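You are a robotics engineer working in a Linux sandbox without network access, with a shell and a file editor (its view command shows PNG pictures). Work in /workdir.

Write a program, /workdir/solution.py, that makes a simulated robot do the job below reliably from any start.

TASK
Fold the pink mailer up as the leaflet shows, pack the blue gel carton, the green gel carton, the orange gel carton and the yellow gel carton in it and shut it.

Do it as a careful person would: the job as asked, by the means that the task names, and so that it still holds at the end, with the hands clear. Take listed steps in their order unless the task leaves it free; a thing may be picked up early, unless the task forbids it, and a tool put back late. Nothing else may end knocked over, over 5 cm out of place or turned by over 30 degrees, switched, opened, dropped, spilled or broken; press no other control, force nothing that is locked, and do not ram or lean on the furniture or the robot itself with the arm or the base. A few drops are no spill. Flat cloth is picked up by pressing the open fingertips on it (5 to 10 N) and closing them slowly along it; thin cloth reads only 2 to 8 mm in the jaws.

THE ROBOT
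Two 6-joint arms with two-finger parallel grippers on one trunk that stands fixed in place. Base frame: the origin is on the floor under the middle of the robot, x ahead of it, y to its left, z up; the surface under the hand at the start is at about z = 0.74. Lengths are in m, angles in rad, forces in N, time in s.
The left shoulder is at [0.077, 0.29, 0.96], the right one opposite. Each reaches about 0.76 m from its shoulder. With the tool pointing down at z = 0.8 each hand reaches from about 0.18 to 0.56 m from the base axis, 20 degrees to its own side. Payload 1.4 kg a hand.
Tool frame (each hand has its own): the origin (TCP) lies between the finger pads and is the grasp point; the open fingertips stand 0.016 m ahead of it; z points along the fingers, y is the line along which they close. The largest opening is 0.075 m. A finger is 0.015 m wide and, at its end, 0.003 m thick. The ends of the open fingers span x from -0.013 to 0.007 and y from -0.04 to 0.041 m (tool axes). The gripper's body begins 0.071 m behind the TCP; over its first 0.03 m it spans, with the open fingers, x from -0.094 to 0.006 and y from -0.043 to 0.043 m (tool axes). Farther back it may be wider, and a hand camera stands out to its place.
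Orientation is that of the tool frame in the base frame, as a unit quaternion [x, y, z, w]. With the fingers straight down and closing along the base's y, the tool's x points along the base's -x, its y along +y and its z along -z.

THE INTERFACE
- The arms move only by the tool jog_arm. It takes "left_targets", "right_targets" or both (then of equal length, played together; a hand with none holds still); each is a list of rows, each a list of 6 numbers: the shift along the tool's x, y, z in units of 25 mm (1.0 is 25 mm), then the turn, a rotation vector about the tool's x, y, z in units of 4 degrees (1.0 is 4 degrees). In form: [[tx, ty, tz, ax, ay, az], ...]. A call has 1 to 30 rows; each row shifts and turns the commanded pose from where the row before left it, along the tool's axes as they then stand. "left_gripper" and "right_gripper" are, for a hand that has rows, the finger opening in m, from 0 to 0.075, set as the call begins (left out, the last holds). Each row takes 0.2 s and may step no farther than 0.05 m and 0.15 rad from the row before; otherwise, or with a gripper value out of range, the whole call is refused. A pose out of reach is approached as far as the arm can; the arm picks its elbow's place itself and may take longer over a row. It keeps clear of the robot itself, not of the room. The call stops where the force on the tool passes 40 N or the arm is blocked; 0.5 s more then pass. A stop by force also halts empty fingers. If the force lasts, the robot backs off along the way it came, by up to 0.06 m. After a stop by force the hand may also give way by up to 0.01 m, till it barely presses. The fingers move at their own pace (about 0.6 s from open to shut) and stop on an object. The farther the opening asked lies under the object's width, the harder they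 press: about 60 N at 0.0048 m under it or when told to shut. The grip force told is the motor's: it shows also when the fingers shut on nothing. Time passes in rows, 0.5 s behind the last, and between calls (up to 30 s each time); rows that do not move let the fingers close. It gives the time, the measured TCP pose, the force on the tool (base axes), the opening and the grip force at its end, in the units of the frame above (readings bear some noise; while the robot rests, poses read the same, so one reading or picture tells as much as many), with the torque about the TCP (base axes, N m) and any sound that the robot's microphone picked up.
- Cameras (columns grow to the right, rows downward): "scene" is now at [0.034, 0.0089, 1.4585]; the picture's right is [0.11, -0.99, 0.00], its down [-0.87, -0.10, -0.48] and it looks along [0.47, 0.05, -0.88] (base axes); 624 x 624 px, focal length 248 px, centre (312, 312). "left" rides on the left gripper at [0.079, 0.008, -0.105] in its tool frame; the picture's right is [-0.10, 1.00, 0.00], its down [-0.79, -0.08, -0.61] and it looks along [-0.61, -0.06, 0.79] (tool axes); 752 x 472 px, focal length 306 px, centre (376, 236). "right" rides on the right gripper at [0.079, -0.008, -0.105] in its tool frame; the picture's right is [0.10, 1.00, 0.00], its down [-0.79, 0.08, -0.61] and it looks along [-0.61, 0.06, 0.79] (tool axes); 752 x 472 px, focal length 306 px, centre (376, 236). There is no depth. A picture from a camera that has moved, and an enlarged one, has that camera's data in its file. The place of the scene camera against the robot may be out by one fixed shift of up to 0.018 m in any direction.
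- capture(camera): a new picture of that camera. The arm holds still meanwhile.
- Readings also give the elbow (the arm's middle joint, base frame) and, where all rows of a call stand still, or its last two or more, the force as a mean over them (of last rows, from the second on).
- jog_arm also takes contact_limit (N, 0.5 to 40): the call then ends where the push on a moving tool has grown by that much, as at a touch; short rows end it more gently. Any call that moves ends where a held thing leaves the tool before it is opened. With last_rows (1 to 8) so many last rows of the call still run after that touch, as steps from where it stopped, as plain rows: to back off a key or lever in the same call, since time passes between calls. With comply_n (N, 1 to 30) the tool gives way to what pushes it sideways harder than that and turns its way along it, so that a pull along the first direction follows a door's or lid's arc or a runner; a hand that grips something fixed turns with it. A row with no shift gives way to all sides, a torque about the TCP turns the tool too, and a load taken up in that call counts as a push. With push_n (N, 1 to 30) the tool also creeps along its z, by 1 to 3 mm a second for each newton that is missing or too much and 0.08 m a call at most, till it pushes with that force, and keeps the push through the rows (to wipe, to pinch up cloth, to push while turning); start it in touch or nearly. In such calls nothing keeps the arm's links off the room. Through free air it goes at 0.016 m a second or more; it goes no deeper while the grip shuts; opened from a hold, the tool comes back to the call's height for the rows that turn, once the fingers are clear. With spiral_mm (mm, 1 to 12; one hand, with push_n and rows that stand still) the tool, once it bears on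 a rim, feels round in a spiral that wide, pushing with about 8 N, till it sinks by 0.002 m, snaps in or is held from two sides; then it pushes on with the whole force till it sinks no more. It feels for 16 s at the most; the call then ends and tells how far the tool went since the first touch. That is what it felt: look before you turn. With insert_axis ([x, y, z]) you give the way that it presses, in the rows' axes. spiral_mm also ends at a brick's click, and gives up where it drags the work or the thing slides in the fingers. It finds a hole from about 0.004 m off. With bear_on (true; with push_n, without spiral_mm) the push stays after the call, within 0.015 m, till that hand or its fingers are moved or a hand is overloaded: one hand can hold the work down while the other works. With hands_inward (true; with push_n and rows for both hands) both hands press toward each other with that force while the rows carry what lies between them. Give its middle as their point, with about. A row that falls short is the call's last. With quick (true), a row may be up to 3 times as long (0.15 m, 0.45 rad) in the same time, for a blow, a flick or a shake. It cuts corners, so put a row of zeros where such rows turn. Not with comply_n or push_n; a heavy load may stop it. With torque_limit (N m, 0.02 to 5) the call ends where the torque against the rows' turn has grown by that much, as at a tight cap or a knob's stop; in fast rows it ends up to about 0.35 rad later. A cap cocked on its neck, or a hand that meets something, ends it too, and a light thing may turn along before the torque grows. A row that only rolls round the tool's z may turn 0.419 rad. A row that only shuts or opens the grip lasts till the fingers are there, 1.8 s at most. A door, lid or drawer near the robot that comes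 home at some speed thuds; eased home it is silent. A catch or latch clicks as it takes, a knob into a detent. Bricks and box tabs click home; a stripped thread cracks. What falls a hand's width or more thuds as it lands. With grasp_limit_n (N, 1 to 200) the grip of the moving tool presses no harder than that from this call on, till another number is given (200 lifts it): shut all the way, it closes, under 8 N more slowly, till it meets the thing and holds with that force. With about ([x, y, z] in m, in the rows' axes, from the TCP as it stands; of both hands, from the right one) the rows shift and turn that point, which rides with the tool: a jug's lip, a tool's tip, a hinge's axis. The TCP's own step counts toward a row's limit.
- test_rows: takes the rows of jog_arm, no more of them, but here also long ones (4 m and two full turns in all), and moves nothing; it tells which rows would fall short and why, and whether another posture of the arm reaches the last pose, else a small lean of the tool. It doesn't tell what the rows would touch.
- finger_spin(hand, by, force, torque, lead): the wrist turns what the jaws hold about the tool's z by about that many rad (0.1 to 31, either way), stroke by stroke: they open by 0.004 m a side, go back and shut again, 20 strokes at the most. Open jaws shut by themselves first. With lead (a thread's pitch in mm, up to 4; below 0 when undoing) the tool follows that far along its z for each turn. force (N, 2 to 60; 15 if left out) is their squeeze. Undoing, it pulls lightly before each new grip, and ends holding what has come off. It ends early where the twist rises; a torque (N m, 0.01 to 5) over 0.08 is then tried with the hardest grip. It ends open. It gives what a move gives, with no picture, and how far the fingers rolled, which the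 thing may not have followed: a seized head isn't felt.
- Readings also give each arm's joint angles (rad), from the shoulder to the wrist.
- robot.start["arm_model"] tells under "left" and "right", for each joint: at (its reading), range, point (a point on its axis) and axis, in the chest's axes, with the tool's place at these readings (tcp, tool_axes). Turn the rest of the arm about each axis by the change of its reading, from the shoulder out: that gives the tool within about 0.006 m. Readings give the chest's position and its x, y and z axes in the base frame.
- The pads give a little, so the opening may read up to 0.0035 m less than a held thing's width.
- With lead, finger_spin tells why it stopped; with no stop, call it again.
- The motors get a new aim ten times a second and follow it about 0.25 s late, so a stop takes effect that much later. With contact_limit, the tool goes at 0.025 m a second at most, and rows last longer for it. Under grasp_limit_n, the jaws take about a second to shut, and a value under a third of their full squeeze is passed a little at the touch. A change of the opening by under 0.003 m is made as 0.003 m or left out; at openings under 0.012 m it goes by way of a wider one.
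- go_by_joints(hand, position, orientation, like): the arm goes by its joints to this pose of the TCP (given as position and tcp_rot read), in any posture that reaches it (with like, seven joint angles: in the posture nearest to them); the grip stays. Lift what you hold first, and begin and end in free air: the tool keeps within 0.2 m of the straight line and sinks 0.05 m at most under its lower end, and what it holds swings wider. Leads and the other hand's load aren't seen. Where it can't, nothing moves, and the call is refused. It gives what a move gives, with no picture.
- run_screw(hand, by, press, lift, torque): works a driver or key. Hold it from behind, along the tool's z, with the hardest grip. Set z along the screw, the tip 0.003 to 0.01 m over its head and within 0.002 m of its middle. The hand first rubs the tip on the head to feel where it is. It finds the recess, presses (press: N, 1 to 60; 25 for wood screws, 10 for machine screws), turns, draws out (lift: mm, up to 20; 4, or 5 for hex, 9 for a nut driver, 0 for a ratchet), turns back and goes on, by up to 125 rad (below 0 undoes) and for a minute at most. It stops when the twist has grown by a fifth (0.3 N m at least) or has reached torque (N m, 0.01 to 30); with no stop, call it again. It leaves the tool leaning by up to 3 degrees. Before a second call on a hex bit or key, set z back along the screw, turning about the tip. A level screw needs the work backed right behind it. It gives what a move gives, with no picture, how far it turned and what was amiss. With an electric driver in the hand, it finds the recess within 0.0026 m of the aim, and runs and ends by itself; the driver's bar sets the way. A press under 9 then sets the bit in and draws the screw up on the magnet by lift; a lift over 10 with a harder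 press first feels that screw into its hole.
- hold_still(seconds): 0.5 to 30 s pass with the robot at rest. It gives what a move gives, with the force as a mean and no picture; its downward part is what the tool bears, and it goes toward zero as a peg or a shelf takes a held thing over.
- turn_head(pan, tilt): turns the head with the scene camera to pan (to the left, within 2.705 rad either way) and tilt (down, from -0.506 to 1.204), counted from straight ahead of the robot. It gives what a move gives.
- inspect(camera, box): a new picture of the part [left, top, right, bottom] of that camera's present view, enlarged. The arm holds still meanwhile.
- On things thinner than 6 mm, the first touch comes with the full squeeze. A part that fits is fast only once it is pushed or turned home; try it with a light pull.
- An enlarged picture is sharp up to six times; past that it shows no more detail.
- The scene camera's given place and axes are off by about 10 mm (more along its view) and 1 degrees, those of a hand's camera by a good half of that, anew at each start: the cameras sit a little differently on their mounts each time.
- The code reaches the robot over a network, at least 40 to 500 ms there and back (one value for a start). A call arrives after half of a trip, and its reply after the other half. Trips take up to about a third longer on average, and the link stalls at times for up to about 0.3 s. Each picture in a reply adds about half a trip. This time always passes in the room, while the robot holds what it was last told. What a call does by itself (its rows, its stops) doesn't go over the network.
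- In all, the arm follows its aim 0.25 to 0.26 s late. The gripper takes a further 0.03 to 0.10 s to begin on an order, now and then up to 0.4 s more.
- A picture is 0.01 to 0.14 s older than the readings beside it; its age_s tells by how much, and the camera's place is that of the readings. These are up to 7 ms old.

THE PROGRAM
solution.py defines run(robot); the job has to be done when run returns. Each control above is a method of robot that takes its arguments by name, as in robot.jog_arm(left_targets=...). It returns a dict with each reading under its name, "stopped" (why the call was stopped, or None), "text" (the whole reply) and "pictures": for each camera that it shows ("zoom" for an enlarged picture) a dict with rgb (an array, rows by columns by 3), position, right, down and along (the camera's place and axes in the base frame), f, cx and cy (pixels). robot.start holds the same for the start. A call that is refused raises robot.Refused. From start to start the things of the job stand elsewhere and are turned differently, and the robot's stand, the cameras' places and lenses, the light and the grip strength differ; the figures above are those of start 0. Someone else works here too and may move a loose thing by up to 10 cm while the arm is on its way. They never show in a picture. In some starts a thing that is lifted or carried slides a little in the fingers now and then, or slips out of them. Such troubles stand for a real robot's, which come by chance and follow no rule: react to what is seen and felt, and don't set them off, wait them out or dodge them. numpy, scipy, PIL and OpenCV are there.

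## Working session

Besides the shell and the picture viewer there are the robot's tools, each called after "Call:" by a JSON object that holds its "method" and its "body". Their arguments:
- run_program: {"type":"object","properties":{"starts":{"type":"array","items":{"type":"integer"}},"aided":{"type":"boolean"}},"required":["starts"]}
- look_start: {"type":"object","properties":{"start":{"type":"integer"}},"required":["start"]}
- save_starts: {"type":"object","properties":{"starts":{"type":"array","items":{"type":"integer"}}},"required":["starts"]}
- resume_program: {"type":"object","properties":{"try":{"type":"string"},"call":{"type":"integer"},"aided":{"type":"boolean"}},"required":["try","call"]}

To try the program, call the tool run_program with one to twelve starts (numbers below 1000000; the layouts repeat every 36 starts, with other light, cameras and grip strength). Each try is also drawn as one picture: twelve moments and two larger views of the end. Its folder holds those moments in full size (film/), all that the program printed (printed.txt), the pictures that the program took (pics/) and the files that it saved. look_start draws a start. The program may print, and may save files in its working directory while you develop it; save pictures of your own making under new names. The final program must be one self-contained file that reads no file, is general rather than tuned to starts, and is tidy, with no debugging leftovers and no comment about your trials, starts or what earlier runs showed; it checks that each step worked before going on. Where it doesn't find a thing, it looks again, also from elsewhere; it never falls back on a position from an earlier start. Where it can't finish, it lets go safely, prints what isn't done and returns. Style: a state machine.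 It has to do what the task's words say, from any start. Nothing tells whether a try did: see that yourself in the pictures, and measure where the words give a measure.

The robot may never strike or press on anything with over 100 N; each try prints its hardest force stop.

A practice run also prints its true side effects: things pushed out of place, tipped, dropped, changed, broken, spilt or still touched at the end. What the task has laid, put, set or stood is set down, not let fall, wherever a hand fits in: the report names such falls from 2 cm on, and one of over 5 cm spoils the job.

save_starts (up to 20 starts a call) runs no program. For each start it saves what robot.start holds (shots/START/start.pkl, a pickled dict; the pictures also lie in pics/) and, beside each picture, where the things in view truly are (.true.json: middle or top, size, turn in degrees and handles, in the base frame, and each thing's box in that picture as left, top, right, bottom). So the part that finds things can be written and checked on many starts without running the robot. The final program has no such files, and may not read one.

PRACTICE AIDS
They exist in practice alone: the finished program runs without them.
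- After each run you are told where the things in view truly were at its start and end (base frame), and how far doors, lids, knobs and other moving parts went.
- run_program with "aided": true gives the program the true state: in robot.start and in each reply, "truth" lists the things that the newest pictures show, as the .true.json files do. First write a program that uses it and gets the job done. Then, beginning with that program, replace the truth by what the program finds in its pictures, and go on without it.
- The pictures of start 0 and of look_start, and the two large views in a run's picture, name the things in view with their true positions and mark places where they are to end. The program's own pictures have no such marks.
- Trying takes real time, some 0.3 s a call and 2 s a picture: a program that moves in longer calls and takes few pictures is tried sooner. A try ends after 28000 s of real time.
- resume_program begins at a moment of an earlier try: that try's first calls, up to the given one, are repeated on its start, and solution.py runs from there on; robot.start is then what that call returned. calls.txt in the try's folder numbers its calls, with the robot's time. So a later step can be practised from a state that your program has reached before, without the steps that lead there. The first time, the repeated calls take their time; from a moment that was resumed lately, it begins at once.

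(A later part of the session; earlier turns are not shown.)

```bash
cd /workdir && cat src/35_tracks.py src/38_steps.py src/40_motion.py
```

```text
# ---------------------------------------------------------------- tracks
# A track is a row of stations in the mailer's frame. Each station offers the same number of tool poses (ways); the
# planner picks one way for each station, changing between neighbouring ways only.

WANTED_JOINT_ROOM, LEAST_JOINT_ROOM, MOST_STRAIN = 0.3, 0.07, 0.16


def tool_grid():
    """Orientations of a tool that points down or aslant, and for each its neighbours."""
    ways = []
    for tilt in np.arange(0, 73, 12) * DEG:
        for heading in np.linspace(0, 2 * np.pi, max(1, round(28 * np.sin(tilt))), endpoint=False):
            lean = turn(tilt * np.array([np.cos(heading), np.sin(heading), 0]))
            ways.append(lean @ about(2, np.arange(20) * np.pi / 10) @ about(1, np.pi))
    ways = np.concatenate(ways)
    quaternions = Rotation.from_matrix(ways).as_quat().astype('f4')
    nearness = abs(quaternions @ quaternions.T)
    neighbours = np.argsort(-nearness, axis=1)[:, :13]
    apart = 2 * np.arccos(np.minimum(np.take_along_axis(nearness, neighbours, 1), 1))
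    return ways, neighbours, 3 * apart ** 2


GRID, GRID_NEIGHBOURS, GRID_STEP_COST = tool_grid()


def at_origin(angles):
    return Mailer.lying(0, 0, 0, angles)


def shortfall(value, wanted, least):
    """0 from the wanted value up, 1 at the least one and infinite below it."""
    return np.where(value >= least, (np.maximum(wanted - value, 0) / (wanted - least)) ** 2, np.inf)


class Station:
    """Tool poses to choose from, the mailer's shape meanwhile and the force that the fingertips are to exert."""

    def __init__(self, mailer, tips, axes, gap=0.0, touch=True, held=(), force=None, cost=0.0, spot=TIP):
        self.mailer, self.gap, self.touch, self.force = mailer, gap, touch, force
        self.axes, self.spot = axes, np.broadcast_to(spot, (len(axes), 3))
        self.tcp = tips - axes @ TIP
        self.cost = cost + np.zeros(len(axes))
        self.allow_for([mailer], held)

    def allow_for(self, shapes, held=()):
        """Add what it costs that the hand comes near the card in any of some shapes."""
        ways = np.flatnonzero(np.isfinite(self.cost))
        room = [hand_room(shape, self.tcp[ways], self.axes[ways], self.gap, WANTED_ROOM, self.touch, held) for shape in shapes]
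        self.cost[ways] += shortfall(np.min(room, axis=0), WANTED_ROOM, LEAST_ROOM)


class Plan:
    """One arm's way along a track."""

    def __init__(self, track, side, ways, q, cost):
        self.track, self.side, self.ways, self.q, self.cost = track, side, ways, q, cost

    def balls(self):
        return np.concatenate([arm_balls(q, self.side, station.gap) for q, station in zip(self.q, self.track.stations)])


class Track:
    def __init__(self, stations, neighbours=None, step_cost=None, **facts):
        count = len(stations[0].tcp)
        self.stations, self.facts = stations, facts
        self.neighbours = np.arange(count)[:, None] if neighbours is None else neighbours
        self.step_cost = np.zeros(self.neighbours.shape) if step_cost is None else step_cost
        self.cost = self.pruned(np.array([station.cost for station in stations]))

    def pruned(self, cost):
        """The costs, with the ways ruled out that no chain through all stations uses."""
        for order in (range(len(cost)), range(len(cost) - 1, -1, -1)):
            for before, now in zip(order, order[1:]):
                cost[now][np.isinf(cost[before][self.neighbours]).all(1)] = np.inf
        return cost

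    def solve(self, mailer, side, blocks=(), other=None):
        """The cheapest plan for one arm with the mailer where it lies (or, from a list, at each station), or None."""
        cost, postures = self.cost.copy(), np.zeros(self.cost.shape + (6,))
        mailers = mailer if isinstance(mailer, list) else [mailer] * len(cost)
        for k, (station, mailer) in enumerate(zip(self.stations, mailers)):
            ways = np.flatnonzero(np.isfinite(cost[k] + (cost[k - 1][self.neighbours].min(1) if k else 0)))
            postures[k, ways] = joints_for(station.tcp[ways] @ mailer.axes.T + mailer.place * (1, 1, 0),
                                           mailer.axes @ station.axes[ways], side)
            cost[k] += shortfall(joint_room(postures[k]), WANTED_JOINT_ROOM, LEAST_JOINT_ROOM)
            if np.isinf(cost[k]).all():
                return None
        cost = self.pruned(cost)
        checked = np.zeros(cost.shape, bool)
        for breadth in (0.3, 1.0, 3.0, np.inf):
            through, ways = self.cheapest(cost)
            if ways is None or checked[np.arange(len(ways)), ways].all():
                break
            for k, station in enumerate(self.stations):
                new = np.flatnonzero(~checked[k] & (through[k] < through[k].min() + breadth))
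                if len(new):
                    cost[k, new] += self.arm_cost(station, new, Scene(mailers[k], blocks, other), side, postures[k, new])
                    checked[k, new] = True
        through, ways = self.cheapest(cost)
        if ways is None:
            return None
        return Plan(self, side, ways, postures[np.arange(len(ways)), ways], through[0].min() / len(ways))

    @staticmethod
    def arm_cost(station, ways, scene, side, q):
        """What it costs that the arm comes near things, or that the command for a push comes near its limits."""
        shape = scene.mailer.folded(station.mailer.angles)
        room = np.minimum(scene.outer_room(q, side, station.gap, WANTED_ROOM),
                          card_room(shape, link_balls(arm_chain(q, side)[0]), WANTED_ROOM).min(1))
        cost = shortfall(room, WANTED_ROOM, LEAST_ROOM)
        if station.force is not None:
            command = q + spot_rates(q, side, station.spot[ways, None]) @ (shape.axes @ station.force) / STIFFNESS
            cost += shortfall(joint_room(command), 0.1, 0.04) + shortfall(-abs(command - q).max(1), -0.07, -MOST_STRAIN)
            cost += shortfall(Scene(None).outer_room(command, side, station.gap, WANTED_ROOM), WANTED_ROOM, LEAST_ROOM)
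        return cost

    def cheapest(self, cost):
        """The cost of the best chain through each way of each station, and the best chain."""
        ahead, behind = cost.copy(), cost.copy()
        for k in range(1, len(cost)):
            behind[k] += (behind[k - 1][self.neighbours] + self.step_cost).min(1)
            ahead[-1 - k] += (ahead[-k][self.neighbours] + self.step_cost).min(1)
        if np.isinf(ahead[0]).all():
            return None, None
        ways = [ahead[0].argmin()]
        for k in range(1, len(cost)):
            near = self.neighbours[ways[-1]]
            ways.append(near[(ahead[k][near] + self.step_cost[ways[-1]]).argmin()])
        return ahead + behind - np.where(np.isinf(cost), 0, cost), np.array(ways)


def solve_pair(work, hold, mailer, side, blocks):
    """Plans for a working arm and for the other arm, which holds the mailer down; None if they don't fit together."""
    first, holder = work.solve(mailer, side, blocks), hold.solve(mailer, -side, blocks)
    if not (first and holder):
        return None
    pairs = [(first, hold.solve(mailer, -side, blocks, first.balls()))]
    if not pairs[0][1] or pairs[0][1].cost > holder.cost + 0.3:
        pairs.append((work.solve(mailer, side, blocks, holder.balls()), holder))
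    return min((pair for pair in pairs if all(pair)), key=lambda pair: pair[0].cost + pair[1].cost, default=None)
# ---------------------------------------------------------------- the choices for each step
# A choice is a track for the working arm and, where the mailer has to be held, one for the other arm.


def with_holder(track, us, vs, height=BOARD, press=HOLD_PRESS):
    count = len(track.stations)
    shapes = [track.stations[k].mailer for k in (0, count // 3, count // 2, count - 5, count - 1)]
    return track, hold_track(shapes, [(u, v, height) for u in us for v in vs], press)


def on_wall(track, side):
    return with_holder(track, [side * 105.5], [-45, -25, -5, 15], WALL + 4.0, 24.0)


def choices(step, side, name, angles):
    """The ways to do a step."""
    away = [-side * u for u in (70, 45, 20)], [-30, 0, 30]
    if step == 'pry front':
        return [(pry_track(angles, 'front', 63.0, [-90.0, -60, -30, 30, 60, 90], 45 * DEG), None)]
    if step == 'fold front':
        return [(front_track(angles, lead * DEG, OVERFOLD), None) for lead in (0, 15, 30, 45)]
    if step == 'pry ear':
        return [(pry_track(angles, ear_names(side)[1], 62.2, [85.0, 92, 100], 48 * DEG, 12.0), None)]
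    if step == 'raise back':
        return [(back_track(angles, side, 0.0, 62 * DEG), None)]
    if step == 'fold back':
        return [(back_track(angles, side, lead * DEG, OVERFOLD - DEG), None) for lead in (0, 20)]
    if step == 'pry side':
        return [(pry_track(angles, flap_names(side)[2], 60.8, [-12.0, 0, 12], 40 * DEG, 15.0), None),
                (pry_track(angles, flap_names(side)[2], 63.6, [-35.0, 35], 40 * DEG, 15.0), None)]
    if step == 'fold ear':
        return [with_holder(ear_track(angles, name, 150 * DEG), [-70, -35, 0, 35, 70], [-30, 0, 30])]
    if step == 'lift side':
        return [with_holder(lift_track(angles, side, steepness), *away) for steepness in (1, 0.85)]
    if step == 'curl side':
        return [(curl_track(angles, side, 83 * DEG), None)]
    if step == 'roll first':
        upright, cinch = {**angles, 'front': 91 * DEG, 'back': 91 * DEG}, cinch_track(angles, -side)
        return [(roll_track(upright, side, steepness), cinch) for steepness in (1, 0.85)]
    if step == 'roll side':
        return [with_holder(roll_track(angles, side, steepness), *away) for steepness in (1, 0.85)]
    if step == 'fold wing':
        return [with_holder(wing_track(angles, side, 148 * DEG), [-35 * side, 0, 35 * side, 70 * side], [-30, 0, 30])]
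    if step == 'fold tuck':
        return [with_holder(tuck_track(angles, 122 * DEG, lean * DEG), [-70, -35, 0, 35, 70], [-35, -10]) for lean in (32, 42)]
    if step == 'close':
        return [(closing_track(angles), None)]
    return [(shut_track(angles), None)]
# ---------------------------------------------------------------- moving the arms

FLEX_PER_NM = np.array([0, 0, 0, 0.6, 0.6, 0.6]) * DEG
MOST_BIAS = np.array([0.06, 0.06, 0.06, 0.12, 0.12, 0.08])
STICTION = np.array([0.26, 0.70, 0.44, 0.41, 0.44, 0.40]) * DEG


class Arm:
    """One arm. Postures are true joint angles: the readings corrected by what its camera has shown."""

    def __init__(self, name, side):
        self.name, self.side = name, side
        self.offsets = np.zeros(6)
        self.reading = self.mount = self.command = self.aim = self.load = None
        self.gap = self.opening = 75.0
        self.lean, self.bias = np.zeros(6), np.zeros(6)
        self.adrift = True

    def read(self, reply):
        angles = reply[self.name + '_joint angles']
        self.reading = np.array([-self.side * angles[0], angles[1], angles[3], angles[4],
                                 self.side * (angles[5] - np.pi / 2), -self.side * angles[6]])
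        self.gap = 1000 * reply[self.name + '_finger_gap']

    def true(self, reading):
        return reading + self.offsets - FLEX_PER_NM * gravity_load(reading)

    def as_read(self, q):
        return q - self.offsets + FLEX_PER_NM * gravity_load(q)

    @property
    def q(self):
        return self.true(self.reading)

    @property
    def pose(self):
        return tool_pose(self.q, self.side)

    @property
    def lag(self):
        """From where the fingertips are to where they are meant to be."""
        tcp, axes = tool_pose(self.aim, self.side)
        return tcp + axes @ TIP - self.point()

    def point(self, spot=TIP):
        tcp, axes = self.pose
        return tcp + axes @ spot

    def posture(self, point, axes, spot=TIP):
        """The posture that brings a spot of the tool to a point."""
        return joints_for(point - apply(axes, spot), axes, self.side)

    def balls(self):
        return arm_balls(self.q, self.side, self.gap)

    def camera(self, q):
        """The place and axes of the hand's camera in some postures."""
        tcp, axes = tool_pose(q, self.side)
        return tcp + axes @ self.mount[0], axes @ self.mount[1]

    def commands(self, path, force=None, spot=TIP):
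        """Commands that take the soft, sticking joints along a path while a spot of the tool pushes with a force."""
        leans = []
        for step in np.diff(np.vstack([self.aim, path]), axis=0):
            self.lean = np.clip(self.lean + step / (0.08 * DEG), -1, 1)
            leans.append(self.lean)
        self.aim = path[-1]
        commands = self.as_read(path) + STICTION * np.array(leans) + self.bias
        if force is not None:
            rates = spot_rates(path, self.side, np.reshape(spot, (-1, 1, 3)))
            commands = commands + apply(rates, np.asarray(force, float)) / STIFFNESS
        return commands

    def correct(self):
        """Push harder toward where the arm is meant to be, up to a limit."""
        error = self.aim - self.q
        self.bias = np.clip(self.bias + error - np.clip(error, -0.1 * DEG, 0.1 * DEG), -MOST_BIAS, MOST_BIAS)

    def rows_to(self, commands):
        """Rows of jog_arm that lead from the present command through the given ones."""
        places, axes = tool_pose(np.vstack([self.command, commands]), self.side)
        back = np.swapaxes(axes[:-1], 1, 2)
        return np.c_[apply(back, np.diff(places, axis=0)) / 25, turn_vector(back @ axes[1:]) / (4 * DEG)].tolist()


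class Body:
    """Both arms and the link to the robot."""

    def __init__(self, robot):
        self.robot = robot
        self.arms = self.left, self.right = Arm('left', 1), Arm('right', -1)
        self.heard = ''
        self.log = []  #DBG
        self.take(robot.start)
        for arm in self.arms:
            arm.command, arm.aim = arm.reading, arm.q

    def other(self, arm):
        return self.arms[arm is self.left]

    def take(self, reply):
        self.reply = reply
        self.heard += reply.get('heard') or ''
        for arm in self.arms:
            arm.read(reply)
            self.log.append((arm.name, arm.command, arm.reading, reply['t'], reply.get('stopped')))  #DBG

    def anchor(self, arm, reading):
        """Give the arm an absolute command, so that the rows start from a known pose."""
        tcp, axes = tool_pose(reading, arm.side)
        arm.command, arm.adrift = reading, False
        self.take(self.robot.go_by_joints(hand=arm.name, position=(tcp / 1000).tolist(),
                                          orientation=Rotation.from_matrix(axes).as_quat().tolist()))
        arm.aim = arm.true(reading)

    def move(self, arm, path, force=None, spot=TIP, **options):
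        self.send({arm: arm.commands(np.atleast_2d(path), force, spot)}, **options)

    def wait(self, seconds):
        self.take(self.robot.hold_still(seconds=seconds))

    def settle(self, arm, tolerance=0.7):
        """Nudge a free arm until its readings are where it is meant to be."""
        for _ in range(4):
            error = arm.aim - arm.q
            if np.linalg.norm(error * JOINT_REACH) < 1.5 * tolerance:
                break
            wrong = abs(error * JOINT_REACH) > tolerance / 2
            lean = np.where(wrong, np.sign(error), arm.lean)
            step = wrong * error + 0.85 * STICTION * (lean - arm.lean)
            arm.lean = lean
            self.send({arm: np.array([arm.command + step] * 2)})

    def send(self, commands, **options):
        """Play joint commands (one a row) for one or both arms."""
        count = max(map(len, commands.values()))
        commands = {arm: rows[np.minimum(np.arange(count), len(rows) - 1)] for arm, rows in commands.items()}
        sizes = np.max([np.linalg.norm(np.reshape(arm.rows_to(rows), (-1, 2, 3)), axis=2).max(1)
                        for arm, rows in commands.items()], axis=0)
        clock = np.r_[0, np.cumsum(np.floor(sizes / 1.8) + 1)]
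        ticks = np.arange(1, clock[-1] + 1)
        commands = {arm: np.stack([np.interp(ticks, clock, column) for column in np.vstack([arm.command, rows]).T], 1)
                    for arm, rows in commands.items()}
        first = 0
        while first < len(ticks):
            call, parts = dict(options), {arm: rows[first:first + 30] for arm, rows in commands.items()}
            for arm, part in parts.items():
                call[arm.name + '_targets'], call[arm.name + '_gripper'] = arm.rows_to(part), arm.opening / 1000
                arm.command = part[-1]
            self.take(self.robot.jog_arm(**call))
            stopped, first = self.reply['stopped'], first + 30
            if stopped or 'short by' in self.reply['text']:
                for arm in commands:
                    arm.command, arm.adrift = arm.reading, True
                if not stopped or 'left the tool' not in stopped or any(arm.load is not None for arm in commands):
                    for arm in commands:
                        arm.aim = arm.q
                    raise Trouble(f"the arm was stopped: {stopped or self.reply['text']}")
                first += int(re.search(r'row (\d+)', stopped)[1]) - 31


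def timed(path, scene, side, gap):
    """Postures along a path, one for each row; the rows are the shorter, the nearer the arm is to something."""
    fine = np.vstack([path[0]] + [joint_line(a, b, 5.0) for a, b in zip(path, path[1:])])
    step = np.clip(0.5 * minimum_filter1d(scene.room(fine[1:], side, gap, 80.0), 15), 9.0, 40.0)
    places, axes = tool_pose(fine, side)
    turns = np.linalg.norm(turn_vector(np.swapaxes(axes[:-1], 1, 2) @ axes[1:]), axis=1)
    cost = np.maximum(np.linalg.norm(np.diff(places, axis=0), axis=1) / step, turns / np.minimum(0.11, step / 150))
    clock = np.r_[0, np.cumsum(cost + 1e-9)]
    ticks = np.linspace(0, clock[-1], int(clock[-1]) + 2)[1:]
    return np.stack([np.interp(ticks, clock, column) for column in fine.T], 1)


def straight(corners, side, step, turn_step=3 * DEG):
    """Postures, one for each row, that take the fingertips along straight lines through some postures.

    Also gives for each how many corners lie behind it.
    """
    tcp, axes = tool_pose(np.asarray(corners), side)
    tips, turns = tcp + axes @ TIP, turn_vector(np.swapaxes(axes[:-1], 1, 2) @ axes[1:])
    rows = np.maximum(np.linalg.norm(np.diff(tips, axis=0), axis=1) / step, np.linalg.norm(turns, axis=1) / turn_step)
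    clock = np.r_[0, np.cumsum(rows + 1e-6)]
    progress = np.interp(np.linspace(0, clock[-1], int(clock[-1]) + 2)[1:], clock, np.arange(len(tips)))
    k = np.minimum(progress.astype(int), len(turns) - 1)
    share = (progress - k)[:, None]
    axes = axes[k] @ turn(turns[k] * share)
    path = joints_for(tips[k] + share * (tips[k + 1] - tips[k]) - axes @ TIP, axes, side)
    return np.where(np.isnan(path), np.asarray(corners)[k + 1], path), progress


def between(values, progress):
    values = np.asarray(values, float)
    return np.stack([np.interp(progress, np.arange(len(values)), column) for column in values.T], -1)
```

```bash
cd /workdir && cat src/37_moves.py | head -260
```

```text
# ---------------------------------------------------------------- the tracks of the single folds

OVERFOLD = 140 * DEG
HOLD_PRESS, CINCH_PRESS, SEAT_PRESS = 18.0, 11.0, 11.0
FINGER_BACK = np.array([-30.0, 0.0, -16.0])
CREASE = 1.3
PRY_BACK, PINCH_DEPTH = 4.0, 18.0


def kept(angle):
    """The angle that a crease springs back to from a fold."""
    return 0.64 * (angle - 10 * DEG)


def combinations(*choices):
    return [column.ravel() for column in np.meshgrid(*choices, indexing='ij')]


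def tip_reach(axes, normal):
    """How far a fingertip stands out from its middle in some direction."""
    x, y, z = np.moveaxis(normal @ axes, -1, 0)
    return (5.0 * abs(x) + 1.5 * abs(y) + 1.5 * (1 + z))[..., None]


def on_outside(mailer, name, flat, axes):
    """Where the shut fingertips are when they lie at a point behind a panel and the fingers touch its face or edge.

    Also gives how far the tips then stand off the panel.
    """
    panel, balls = PANELS[name], hand_balls(0, FINE_FINGER)[:2 * len(FINE_FINGER)]
    local = np.reshape(flat, (-1, 1, 3)) + (balls[:, :3] - TIP) @ np.swapaxes(mailer.frames[name][1].T @ axes, -1, -2)
    beyond = np.maximum((local @ panel.normals.T - panel.offsets).max(-1), 0)
    radii = balls[:, 3]
    depth = np.where(beyond < radii, local[..., 2] + np.sqrt(np.maximum(radii ** 2 - beyond ** 2, 0)), 0).max(-1)
    return mailer.point(name, flat - np.multiply.outer(depth + BOARD / 2, UP)), depth


def panel_spot(name, out, along):
    """The flat point of a panel that lies so far out from its crease and at that place along it."""
    panel = PANELS[name]
    return panel.hinge + np.multiply.outer(out, panel.outward) + np.multiply.outer(along, abs(panel.axis))


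def jaw_axes(closing, pointing, sign, lean):
    """Tools that close along a line and, from pointing one way, lean about that line."""
    y = np.multiply.outer(sign, closing)
    z = np.multiply.outer(np.cos(lean), pointing) + np.multiply.outer(np.sin(lean), np.cross(closing, pointing))
    return np.stack([np.cross(y, z), y, z], -1)


def pry_press(squeeze, roll):
    """How hard the inner finger has to press; less once the rising panel keeps it from sliding."""
    return (squeeze + 2.5) * np.interp(roll, [20 * DEG, 45 * DEG], [1.0, 0.72])


def pry_track(angles, name, length, places, top, squeeze=20.0):
    """One finger presses the parent just behind the crease, the other takes the edge, and the hand rolls over."""
    mailer, panel, rest = at_origin(angles), PANELS[name], angles.get(name, 0.0)
    sign, lean, along = combinations([1, -1], np.arange(-30, 31, 7.5) * DEG, places)
    axes = jaw_axes(panel.outward, -UP, sign, lean)
    width = length * np.cos(rest) + BOARD / 2 * np.sin(rest) + PRY_BACK
    anchor = panel_spot(name, -PRY_BACK, along) + UP * (TABLE + BOARD + 5.5 * abs(np.sin(lean))[:, None])
    held = [other for other in PANELS if name in (other, PANELS[other].parent) and other != 'lid']

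    def station(roll, angle, gap, back=0.0, **more):
        rolled = turn(roll * panel.axis)
        return Station(mailer.folded({name: angle}), anchor + rolled @ (panel.outward * gap / 2 + UP * back),
                       rolled @ axes, gap, held=held, **more)

    level = -BOARD / width if rest < 5 * DEG else 0.0
    stations = [station(level, rest, width + 4, 30 + 2 * length * np.sin(rest), touch=False, cost=8 * lean ** 2),
                station(level, rest, width + 4, 3)]
    inner = np.outer(sign, (0, -width / 2, 0))
    stations += [station(roll, rest + roll - level, width, force=-UP * pry_press(squeeze, roll), spot=TIP + inner)
                 for roll in np.linspace(level, top, 6)]
    stations += [station(top, kept(rest + top), width + 4, back, touch=back < 10) for back in (2, 35)]
    return Track(stations, name=name, width=width, inner=inner, top=top, squeeze=squeeze)


def hold_track(shapes, spots, press=HOLD_PRESS):
    """The shut fingers press on the base, or on the top of a double wall, while the mailer takes some shapes."""
    spots = np.array(spots, float)
    ways, held = GRID[(GRID[:, 2, 2] < -0.45) & (np.arange(len(GRID)) % 2 == 0)], []
    if spots[0, 2] > WALL:
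        side = int(np.sign(spots[0, 0]))
        ways, held = GRID[(GRID[:, 2, 2] < -0.6) & (abs(GRID[:, 0, 0]) < 0.35)], flap_names(side) + ear_names(side)
    axes = np.tile(ways, (len(spots), 1, 1))
    tips = np.repeat(spots + UP * TABLE, len(ways), 0) + UP * tip_reach(axes, UP)
    pressing = Station(shapes[0], tips, axes, force=-UP * press, held=held, cost=axes[:, 0, 2] ** 2 * bool(held))
    pressing.allow_for(shapes[1:], held)
    away = UP * 12 - 25 * axes[:, :, 2] if held else UP * 25
    above = [Station(shape, tips + away, axes, touch=False) for shape in (shapes[0], shapes[-1])]
    return Track([above[0], Station(shapes[0], tips + UP * 2, axes, held=held), pressing, above[1]])


def ear_names(side):
    return [f'{SIDES[side]} {wall} ear' for wall in ('front', 'back')]


def cinch_track(angles, side):
    """The slanted backs of the open fingers press on two ears and close, which stands the front and back walls up."""
    mailer, ears, spots = at_origin(angles), ear_names(side), []
    for ear, end in zip(ears, (-1, 1)):
        edge = np.c_[np.array(EAR_SHAPE[3:5]) * (side, end), (0, 0)]
        spots.append(edge[0] + np.interp(44.0, end * mailer.point(ear, edge)[:, 1], (0, 1)) * (edge[1] - edge[0]))
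    upright = {'front': 94 * DEG, 'back': 94 * DEG, **dict.fromkeys(ears, 92 * DEG)}
    sign, lean, swing = combinations([1, -1], np.array([32, 36, 40]) * DEG, np.array([-8, 0, 8]) * DEG)
    stations = []
    for share in np.linspace(0, 1, 6):
        shape = mailer.folded({name: angles[name] + share * (angle - angles[name]) for name, angle in upright.items()})
        near, far = (shape.point(ear, spot) for ear, spot in zip(ears, spots))
        closing = unit((far - near) * (0, 1, 1))
        axes = about(2, swing) @ jaw_axes(closing, unit(closing * closing[2] - UP), sign, sign * lean)
        tips, gap = (near + far) / 2 + axes @ (TIP - FINGER_BACK), min(np.linalg.norm(far - near) - 14, 75.0)
        if not stations:
            stations = [Station(shape, tips + UP * 40, axes, gap, touch=False, cost=10 * (lean - 38 * DEG) ** 2 + 10 * swing ** 2),
                        Station(shape, tips + UP * 10, axes, gap, held=ears)]
        stations.append(Station(shape, tips, axes, gap, held=ears, force=-UP * CINCH_PRESS, spot=FINGER_BACK))
    return Track(stations + [Station(shape, tips + UP * 45, axes, gap, touch=False)])


def free_track(stations, **facts):
    return Track(stations, GRID_NEIGHBOURS, GRID_STEP_COST, **facts)


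def push_station(mailer, name, spot, moments=None, away=0.0, back=0.0, deepest=14.0):
    """The shut fingers touch the outside of a panel and bend some creases, or stand away from it or drawn back."""
    tips, depth = on_outside(mailer, name, spot, GRID)
    force = np.zeros(3)
    if moments:
        rates = [np.cross(mailer.way(crease, PANELS[crease].axis), mailer.point(name, spot) - mailer.point(crease, PANELS[crease].hinge))
                 for crease in moments]
        force = np.linalg.lstsq(rates, list(moments.values()), rcond=None)[0]
        force = force if len(moments) > 1 else mailer.way(name, UP) * (force @ force) / (force @ mailer.way(name, UP) + 1e-9)
    return Station(mailer, tips - away * mailer.way(name, UP) - back * GRID[:, :, 2], GRID, touch=not back, force=force,
                   held=[] if away else [name], cost=0.3 * shortfall(-depth, -0.4 * deepest, -deepest))


def stroke_stations(shapes, name, spots, moments, deepest=14.0):
    """The shut fingers come to a panel, push it through some shapes and go away."""
    return ([push_station(shapes[0], name, spots[0], away=16.0, back=25.0), push_station(shapes[0], name, spots[0], away=8.0)]
            + [push_station(*each[:1], name, *each[1:], deepest=deepest) for each in zip(shapes, spots, moments)]
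            + [push_station(shapes[-1], name, spots[-1], away=10.0, back=25.0)])


def fold_angles(first, last):
    """The angles of a crease on the way to a fold and, in three steps, back to where it then rests."""
    return np.r_[np.linspace(first, last, 2 + int((last - first) / (14 * DEG))), np.linspace(last, kept(last), 4)[1:]]


def crease_moments(name, angles, rest):
    """The moment of a panel's crease while it goes through some angles; it grows no further once the crease gives."""
    outline, panel = PANELS[name].outline, PANELS[name]
    length = np.ptp(outline[abs((outline - panel.hinge) @ panel.outward) < 0.1] @ panel.axis)
    most = np.maximum(np.maximum.accumulate(angles), rest / 0.64 + 10 * DEG)
    return CREASE * length * (angles - kept(most)) / (most - kept(most))


def ear_track(angles, name, last):
    """The shut fingers come in behind an ear, push it over and let it spring back.

    They slide down the ear as it turns inward, which keeps its wall from being pushed over.
    """
    mailer, wall, folds = at_origin(angles), PANELS[name].parent, fold_angles(angles[name], last)
    heights = np.interp(np.maximum.accumulate(folds), [70 * DEG, 130 * DEG, 150 * DEG], [34.0, 20.0, 16.0])
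    spots = panel_spot(name, np.full(len(folds), 52.0), PANELS[wall].outward[1] * (HALF_DEPTH + heights))
    shapes = [mailer.folded({name: angle}) for angle in folds]
    stations = stroke_stations(shapes, name, spots, [{name: moment} for moment in crease_moments(name, folds, angles[name])])
    if wall == 'back':
        for station in stations:
            station.allow_for([station.mailer.folded({wall: angles[wall] + sway * DEG}) for sway in (-8, 8)], [name, wall])
    return free_track(stations)


def stepping(count, steps, reach=1):
    """Neighbours and their costs for ways whose last choice, one of some steps, may change from station to station."""
    index = np.arange(count)[:, None]
    change = np.clip(index % steps + np.arange(-reach, reach + 1), 0, steps - 1) - index % steps
    return index + change, 0.02 * change ** 2


def pinch_ways(name, edges, pointing, slants, bends=(0.0,)):
    """Ways to pinch a panel by its faces, coming in over one of some edge points and bending its crease some more.

    Gives two functions of the mailer's shape: the fingertips and tools that pinch, and the stations that lead there.
    """
    panel, edges = PANELS[name], np.c_[edges, np.zeros(len(edges))]
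    sign, slant, index, bend = combinations([1, -1], slants, np.arange(len(edges)), bends)
    grip = jaw_axes(UP, pointing, sign, slant)

    def pinch(shape, depth=PINCH_DEPTH):
        origin, axes = shape.frames[name]
        bent = axes @ turn(np.multiply.outer(bend, panel.axis))
        return origin + axes @ panel.hinge + apply(bent, edges[index] + depth * grip[:, :, 2] - panel.hinge), bent @ grip

    def lead_in(lying, pinched, cost=0.0):
        axes = pinch(pinched)[1]
        tips = lying.point(name, edges[index]) + PINCH_DEPTH * axes[:, :, 2] + 12 * sign[:, None] * axes[:, :, 1]
        return [Station(lying, tips - 40 * axes[:, :, 2], axes, 42.0, touch=False),
                Station(lying, tips, axes, 42.0, cost=cost)]

    return pinch, lead_in, bend


def wall_stations(shapes, name, pinch, held, costs):
    """A pinched wall goes through some shapes; the hand presses the base on the table, which takes the crease's moment."""
    angles = np.array([shape.angles[name] for shape in shapes])
    moments = crease_moments(name, angles, 0.0)
    panel, stations = PANELS[name], []
    for shape, moment, cost in zip(shapes, moments, costs):
        tips, axes = pinch(shape)
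        press = 3 + moment / 80
        along = np.outer(np.clip(tips[:, 0], -90, 90), (1, 0, 0))
        centre = shape.point('base', panel.hinge + along - moment / press * panel.outward)
        stations.append(Station(shape, tips, axes, BOARD, held=held, force=-UP * press, cost=cost,
                                spot=TIP + apply(np.swapaxes(axes, 1, 2), centre - tips)))
    return stations + [Station(shape, *pinch(shape), 30.0, held=held),
                       Station(shape, *pinch(shape, -30.0), 30.0, touch=False)]


def front_track(angles, lead, last):
    """The fingers come down over the edge of the front wall, pinch it and fold it over."""
    mailer, edges = at_origin(angles), [(u, -LID_AT) for u in (-80, -45, 45, 80)]
    pinch, lead_in, _ = pinch_ways('front', edges, (0, 1, 0), np.arange(-60, 61, 10) * DEG)
    shapes = [mailer.folded({'front': angle}) for angle in fold_angles(angles['front'] + lead, last)]
    return Track(lead_in(mailer, shapes[0]) + wall_stations(shapes, 'front', pinch, ['front'], np.zeros(len(shapes))))


def back_track(angles, side, lead, last):
    """The fingers pinch a back ear that stands off the table, and straighten it while they fold the back wall."""
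    mailer, ear, bends = at_origin(angles), f'{SIDES[side]} back ear', np.arange(-20, 71, 10) * DEG
    edges = [(side * u, v) for u, v in ((142, 125), (151, 120), (159, 116), (167, 108), (167, 96))]
    slants = np.r_[32:60:4, 60:101:8] * DEG
    pinch, lead_in, bend = pinch_ways(ear, edges, (0, -1, 0), -side * slants, bends)
    shapes = [mailer.folded({'back': angle, ear: 0.0}) for angle in fold_angles(angles['back'] + lead, last)]
    costs = [np.where(bend > 4 * max(90 * DEG - shape.angles['back'], 0) + DEG, np.inf, 0.3 * bend ** 2)
             for shape in shapes]
    stations = lead_in(mailer, shapes[0], shortfall(-abs(bend - angles[ear]), -15 * DEG, -45 * DEG))
    stations += wall_stations(shapes, 'back', pinch, ['back', ear], costs)
    return Track(stations, *stepping(len(bend), len(bends), 2), bend=bend)


def flap_names(side):
    return [f'{SIDES[side]} {part}' for part in ('outer', 'top', 'inner')]


def flap_ways(side):
    """Upright tools that close across a side flap, their places along it and their costs."""
    sign, lean, along = combinations([1, -1], np.arange(-40, 41, 8) * DEG, [-30.0, -20.0, -10.0, 0.0, 10.0])
    return jaw_axes(np.array([side, 0.0, 0.0]), -UP, sign, lean), along, lean ** 2


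def under(mailer, name, out, along, axes):
    """Where a fingertip is when it touches the outside of a panel."""
    normal = mailer.way(name, UP)
    return mailer.point(name, panel_spot(name, out, along)) - normal * (BOARD / 2 + tip_reach(axes, normal))


def flap_shape(mailer, side, degrees):
    return mailer.folded(dict(zip(flap_names(side), np.array(degrees) * DEG)))
```

```bash
cd /workdir && cat src/37_moves.py | tail -n +261
```

```text
# Angles of the outer wall, its top and the inner wall; how far out on the last the finger lies; its push; the tool's tilt.
LIFT = [(8, 5, 28, 53, 0.8, 52), (22, 8, 32, 51, 1.6, 52), (43, 9, 34, 49, 1.8, 50), (63, 9, 35, 48, 1.9, 47),
        (79, 9, 35, 48, 2.0, 44), (88, 10, 37, 48, 2.3, 42), (76, 7, 31, 48, 1.5, 44), (63, 3, 25, 48, 0.8, 46),
        (51, 0, 19, 48, 0, 48)]
ROLL = [(58, 53, 15, 34, 0.7, 54), (70, 55, 16, 34, 1.1, 53), (79, 53, 16, 34, 0.8, 50), (88, 51, 15, 34, 0.7, 45),
        (90, 64, 21, 34, 2.6, 37), (90, 76, 28, 34, 4.2, 28), (90, 86, 36, 35, 5.0, 17), (90, 88, 52, 42, 4.0, 6),
        (90, 88, 62, 48, 3.4, 0), (90, 86, 76, 50, 3.4, 0), (90, 70, 110, 51, 0, 0)]
CURL_DEPTH = 6.5


def lift_track(angles, side, steepness):
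    """The shut fingers go under a side flap and stand its outer wall up."""
    names = flap_names(side)
    mailer, inner, (upright, along, cost) = at_origin(angles), names[2], flap_ways(side)
    panel, edge, stations = PANELS[inner], 61 * np.cos(angles[inner]), []
    axes = turn(-steepness * LIFT[0][-1] * DEG * panel.axis) @ upright
    for out, height in ((edge + 26, 24), (edge + 14, 4), (edge - 8, 2.5)):
        tips = panel_spot(inner, out, along) + UP * (TABLE + height + tip_reach(axes, UP))
        stations.append(Station(mailer, tips, axes, touch=height < 20, held=names if out < edge else [], cost=cost))
    for *folds, out, push, tilt in LIFT:
        shape, axes = flap_shape(mailer, side, folds), turn(-steepness * tilt * DEG * panel.axis) @ upright
        tips = under(shape, inner, out, along, axes)
        stations.append(Station(shape, tips, axes, held=names, force=push * shape.way(inner, UP)))
    return Track(stations + [Station(shape, tips + 20 * panel.outward - 20 * axes[:, :, 2], axes, touch=False)])


def curl_track(angles, side, last):
    """The fingers take a raised side flap down to its top strip, so that only the strip's outer crease can give."""
    names = outer, top, inner = flap_names(side)
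    mailer, panel = at_origin(angles), PANELS[inner]
    sign, slant, along = combinations([1, -1], np.arange(-32, 33, 8) * DEG, [-40.0, -20.0, 0.0, 20.0, 40.0])
    grip = jaw_axes(UP, -panel.outward, sign, slant)

    def pinch(shape, back=0.0):
        axes = shape.frames[inner][1] @ grip
        return shape.point(inner, panel_spot(inner, 5.5 * abs(np.sin(slant)) - CURL_DEPTH, along)) - back * axes[:, :, 2], axes

    stations = [Station(mailer, *pinch(mailer, 90.0), 28.0, touch=False, cost=4 * slant ** 2),
                Station(mailer, *pinch(mailer), 28.0, held=names)]
    folds = fold_angles(angles[top] + angles[inner] - 8 * DEG, last)
    for angle, moment in zip(folds, crease_moments(top, folds, angles[top])):
        shape = mailer.folded({outer: angles[outer] - 0.12 * (angle - folds[0]), top: angle, inner: 8 * DEG})
        tips, axes = pinch(shape)
        foot = shape.point(outer, panel_spot(outer, np.zeros(len(along)), along))
        stations.append(Station(shape, tips, axes, BOARD, held=names, spot=TIP + apply(np.swapaxes(axes, 1, 2), foot - tips),
                                force=-UP * 0.9 * moment / (WALL * np.cos(shape.angles[outer]))))
    return Track(stations + [Station(shape, *pinch(shape), 20.0, held=names),
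                             Station(shape, *pinch(shape, 90.0), 20.0, touch=False)])


def roll_track(angles, side, steepness):
    """One finger stands the outer wall up; the other rolls the curled flap over the ears and down inside."""
    names = outer, top, inner = flap_names(side)
    mailer, panel, (upright, along, cost) = at_origin(angles), PANELS[inner], flap_ways(side)
    held = names + ear_names(side)
    rest = [angles[name] / DEG for name in names]
    stations = []
    for *folds, out, push, tilt in [(*rest, 34, 0.0, 54)] + ROLL:
        shape = flap_shape(mailer, side, folds)
        tilted = turn(-tilt * DEG * np.interp(sum(folds), [130, 190], [steepness, 1]) * panel.axis)
        axes, across, normal = tilted @ upright, tilted @ panel.outward, shape.way(outer, UP)
        tips, gap, prop = under(shape, inner, out, along, axes), 44.0, 0.0
        if folds[0] > 65:
            gap = (BOARD / 2 + (tips.mean(0) - shape.point(outer, PANELS[outer].hinge)) @ normal) / -(across @ normal)
            prop = (3.9 * (folds[0] - 46) - push * (out + WALL * np.cos(sum(folds[1:]) * DEG))) / 58 * (push > 0)
        tips = tips + across * gap / 2
        if not stations:
            away = -shape.way(inner, UP)
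            stations = [Station(shape, tips + 15 * away - 30 * axes[:, :, 2], axes, gap, touch=False, cost=cost),
                        Station(shape, tips + 8 * away, axes, gap)]
        stations.append(Station(shape, tips, axes, gap, held=held, force=push * shape.way(inner, UP) + prop * normal))
    return Track(stations + [Station(shape, tips - UP * 8, axes, gap, held=held, force=-UP * SEAT_PRESS),
                             Station(shape, tips, axes, 24.0, held=held), Station(shape, tips + UP * 70, axes, 24.0, touch=False)])


def drag_track(angles, count):
    """The fingers come down over the standing front wall and keep hold of it for some stations."""
    mailer, edges = at_origin(angles), [(u, -LID_AT) for u in (-70, -40, 40, 70)]
    pinch = pinch_ways('front', edges, (0, 1, 0), np.arange(-50, 51, 10) * DEG)[0]
    ends = [Station(mailer, *pinch(mailer, -25.0), 30.0, touch=False), Station(mailer, *pinch(mailer), 30.0, held=['front'])]
    return Track(ends + [Station(mailer, *pinch(mailer), BOARD, held=['front'])] * count + ends[::-1])


def wing_track(angles, side, last):
    """The shut fingers push a wing of the standing lid over; the lid gives way a little meanwhile."""
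    mailer, name = at_origin(angles), f'{SIDES[side]} wing'
    folds = fold_angles(angles[name], last)
    moments = crease_moments(name, folds, angles[name])
    leans = 10 * DEG * np.cos(folds) * moments / moments.max()
    shapes = [mailer.folded({name: angle, 'lid': angles['lid'] + lean}) for angle, lean in zip(folds, leans)]
    return free_track(stroke_stations(shapes, name, [panel_spot(name, 42.0, 190.0)] * len(folds), [{name: m} for m in moments]))


def tuck_track(angles, last, lean):
    """The fingers pinch the tuck flap and fold it over; they push the lid back, since the wrist can't turn that far."""
    mailer, folds, stations = at_origin(angles), fold_angles(angles['tuck'], last), []
    ways = [pinch_ways('tuck', [(side * u, v) for u, v in ((0, 315), (40, 315), (71, 315), (83, 311.5), (90, 303.5))],
                       (0, -1, 0), -side * np.arange(0, 81, 10) * DEG)[0] for side in SIDES]

    def pinch(shape, depth=PINCH_DEPTH):
        return [np.concatenate(parts) for parts in zip(*(way(shape, depth) for way in ways))]

    flat = (pinch(mailer)[0] - mailer.frames['tuck'][0]) @ mailer.frames['tuck'][1]
    cost = shortfall(-(flat @ PANELS['tuck'].normals.T - PANELS['tuck'].offsets).max(1), 13.0, 7.0)
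    leans = np.r_[np.interp(folds[:-3], [last - 2 * lean, last], [-angles['lid'], lean]), np.linspace(lean, kept(lean), 4)[1:]]
    for fold, back, own, lid in zip(folds, leans, crease_moments('tuck', folds, angles['tuck']), crease_moments('lid', leans, 0.0)):
        shape = mailer.folded({'tuck': fold, 'lid': -back})
        tips, axes = pinch(shape)
        centre = shape.point('lid', panel_spot('lid', np.full(len(flat), LID_DEPTH * lid / max(own + lid, 1.0)), flat[:, 0]))
        stations.append(Station(shape, tips, axes, BOARD, held=['tuck'], force=-(own + lid) / LID_DEPTH * shape.way('lid', UP),
                                spot=TIP + apply(np.swapaxes(axes, 1, 2), centre - tips)))
    return Track([Station(mailer, *pinch(mailer, -30.0), 30.0, touch=False, cost=cost), Station(mailer, *pinch(mailer), 30.0, held=['tuck'])]
                 + stations + [Station(shape, *pinch(shape), 30.0, held=['tuck']), Station(shape, *pinch(shape, -30.0), 30.0, touch=False)])


# Angles of the lid and the tuck flap; how far behind their crease one finger lies on the lid; the angle between the
# lid and the line of closing; the opening; the pushes on the lid and on the flap.
CLOSING = [(15, 106, 22, 77, 42.5, 2.4, 3.8), (33, 108, 29, 67, 42.5, 2.8, 4.1), (50, 112, 37, 60, 42.5, 3.8, 4.8),
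           (61, 114, 40, 55, 42.5, 5.0, 5.3), (71, 114, 45, 38.5, 42.5, 6.0, 6.5), (77, 97, 32, 22, 62, 5.0, 0),
           (85, 92, 30, 16, 62, 6.0, 0), (92, 88, 30, 10, 62, 7.0, 0), (90, 90, 30, 12, 62, 0, 0)]


def closing_track(angles):
    """The open fingers straddle the crease of the tuck flap; one brings the lid down, the other keeps the flap bent in."""
    mailer, first = at_origin(angles), angles['lid'] / DEG + 9
    sign, along, lean = combinations([1, -1], [-40.0, -20.0, 0.0, 20.0, 40.0], np.arange(-56, 57, 8) * DEG)
    rows = [row for row in CLOSING if row[0] > first + 8]
    start = [np.interp(first, [-5] + [row[0] for row in CLOSING], [value] + [row[k] for row in CLOSING])
             for k, value in enumerate((-5, 106, 16.3, 84, 42.5, 2.4, 3.8))]
    stations = []
    for lid, tuck, behind, slope, gap, on_lid, on_tuck in [(first, *start[1:])] + rows:
        shape = mailer.folded({'lid': lid * DEG, 'tuck': tuck * DEG})
        closing = shape.way('lid', (0, np.cos(slope * DEG), np.sin(slope * DEG)))
        axes = jaw_axes(closing, shape.way('lid', (0, -np.sin(slope * DEG), np.cos(slope * DEG))), sign, lean)
        corner = 5.5 * abs(np.sin(lean))[:, None] * shape.way('lid', (0, np.sin(slope * DEG), -np.cos(slope * DEG)))
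        tips = shape.point('lid', panel_spot('lid', LID_DEPTH - behind, along) - UP * BOARD / 2) + closing * gap / 2 + corner
        if not stations:
            out = np.linalg.norm(tips[0] - corner[0] + closing * gap / 2 - shape.point('tuck', panel_spot('tuck', 0.0, along[0])))
            spot = panel_spot('tuck', out, 0.0)
            for share in (0, 0.5):
                early = mailer.folded({name: angles[name] + share * (shape.angles[name] - angles[name]) for name in ('lid', 'tuck')})
                place = tips + early.point('tuck', spot) - shape.point('tuck', spot) - 4 * closing
                if not share:
                    stations = [Station(early, place - 12 * early.way('tuck', UP) - 22 * axes[:, :, 2], axes, gap + 8, touch=False),
                                Station(early, place - 7 * early.way('tuck', UP), axes, gap + 8, cost=(along / 60) ** 2)]
                stations.append(Station(early, place, axes, gap + 8, held=['tuck'], force=share * on_tuck * early.way('tuck', UP)))
        stations.append(Station(shape, tips, axes, gap, held=['lid', 'tuck'], cost=0.1 * lean ** 2,
                                force=on_lid * shape.way('lid', UP) + on_tuck * shape.way('tuck', UP)))
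    return Track(stations + [Station(shape, tips + UP * 45, axes, gap, touch=False)], *stepping(len(lean), 15))


def shut_track(angles):
    """The fingertips press the lid down."""
    mailer, shut = at_origin(angles), np.pi - angles['back']
    lids = np.r_[np.linspace(angles['lid'], shut + 2 * DEG, 5), shut + np.array([1, 0, -3]) * DEG]
    shapes = [mailer.folded({'lid': angle, 'tuck': 95 * DEG}) for angle in lids]
    moments = [{'lid': 115.0 * push} for push in (1, 4, 5, 6, 10, 6, 2, 0)]
    return free_track(stroke_stations(shapes, 'lid', [panel_spot('lid', 115.0, 0.0)] * len(shapes), moments, 7.0))


CARTON = np.array([85.0, 36.0, 36.0])
CARTON_PLACES = [(68.0, 12 * DEG), (-68.0, -12 * DEG), (23.0, 0.0), (-23.0, 0.0)]
CARTON_GAP, CARTON_DEPTH, CARTON_GRIP = 52.0, 16.0, 8.0
CARTON_BALLS = np.array([(x, 0, 0, 24) for x in (-26, 0, 26)], float)


def carton_stations(mailer, carton, shifts, twists):
    """Ways to take a carton by its sides, with the tool leaning along it and twisted round it.

    Gives the stations that lift it, and the fingertips and the tool in the frame of the carton as it is then held.
    """
    end, sign, lean, shift, twist = combinations([0, np.pi], [1, -1], np.arange(0, 57, 7) * DEG, shifts, twists)
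    grip = jaw_axes(np.array([0.0, 1.0, 0.0]), -UP, sign, -lean)
    spot = np.outer(shift, (1, 0, 0)) + np.outer(CARTON[2] / 2 - CARTON_DEPTH - 6 * abs(np.sin(twist)), UP)
    lying = mailer.axes.T @ carton.axes @ about(2, end) @ about(0, twist)
    tips, axes = (carton.middle - mailer.place * (1, 1, 0)) @ mailer.axes + apply(lying, spot), lying @ grip
    cost = 4 * twist ** 2 + ((shift - 12 * np.sin(lean)) / 40) ** 2 + 0.2 * lean ** 2
    shape, gap = at_origin(mailer.angles), CARTON_GAP + 20 * np.sin(max(twists))
    return [Station(shape, tips - 25 * axes[:, :, 2] + UP * 30, axes, gap, touch=False, cost=cost), Station(shape, tips, axes, gap),
            Station(shape, tips + UP * 48, axes, CARTON[1], touch=False)], spot, grip, lying


def pack_track(mailer, carton, place):
    """The fingers take a carton and set it down in the mailer with its length from front to back."""
    stations, spot, grip, _ = carton_stations(mailer, carton, [-12.0, 0.0, 12.0, 24.0], np.array([-10, -5, 0, 5, 10]) * DEG)
    shape, (across, tilt) = stations[0].mailer, CARTON_PLACES[place]
    packed = about(1, -tilt) @ about(2, np.pi / 2)
    middle = np.array([across, -3.0, TABLE + BOARD + CARTON[2] / 2 * (np.cos(tilt) + abs(np.sin(tilt)))])
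    tips, axes = middle + spot @ packed.T, packed @ grip
    stations += [Station(shape, tips + offset, axes, gap) for offset, gap in (
        ((-np.sin(tilt) * 40, -8, 78), CARTON[1]), ((-np.sin(tilt) * 20, -3, 42), CARTON[1]), ((0, 0, 0), CARTON[1] + 5),
        (UP * 45 - 35 * axes[:, :, 2], CARTON[1] + 5))]
    return Track(stations, spot=spot, grip=grip)


def fetch_track(mailer, carton, place, heading):
    """The fingers take a carton as best they can, and set it down at a handier place on the table."""
    stations, spot, grip, lying = carton_stations(mailer, carton, [-24.0, -12.0, 0.0, 12.0], np.arange(-24, 25, 8) * DEG)
    lying = about(2, heading - carton.heading) @ lying
    middle = (np.array([*place, TABLE + CARTON[2] / 2]) - mailer.place * (1, 1, 0)) @ mailer.axes
    tips, axes = middle + apply(lying, spot) + UP * 18 * abs(lying[:, 2, 1:2]), lying @ grip
    stations += [Station(stations[0].mailer, tips + offset, axes, gap) for offset, gap in (
        (UP * 45, CARTON[1]), (UP * 20, CARTON[1]), (0, stations[0].gap), (UP * 30 - 25 * axes[:, :, 2], stations[0].gap))]
    return Track(stations, spot=spot, grip=grip)


def rake_track(mailer, carton, way, distance):
    """The slanted fingers reach over a carton and draw it sideways."""
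    back = way * carton.axes[:, 1] @ mailer.axes
    along, shape = np.cross(UP, back), at_origin(mailer.angles)
    sign, slope, swing = combinations([1, -1], np.arange(32, 61, 7) * DEG, np.arange(-40, 41, 10) * DEG)
    pointing = -np.outer(np.cos(slope), back) - np.outer(np.sin(slope), UP) + np.outer(np.tan(swing), along)
    axes = tool_axes(pointing, np.outer(sign, along))
    edge = (carton.middle - mailer.place * (1, 1, 0)) @ mailer.axes + (UP - back) * CARTON[2] / 2
    tips = edge + 17 * axes[:, :, 2] - np.outer(6 / np.sin(slope), back)
    offsets = [UP * 45 + 10 * back, UP * 10 - 5 * back, -4 * back, distance * back, (distance - 8) * back + UP * 45]
    return Track([Station(shape, tips + offset, axes, cost=swing ** 2 + (slope - 60 * DEG) ** 2) for offset in offsets])
```

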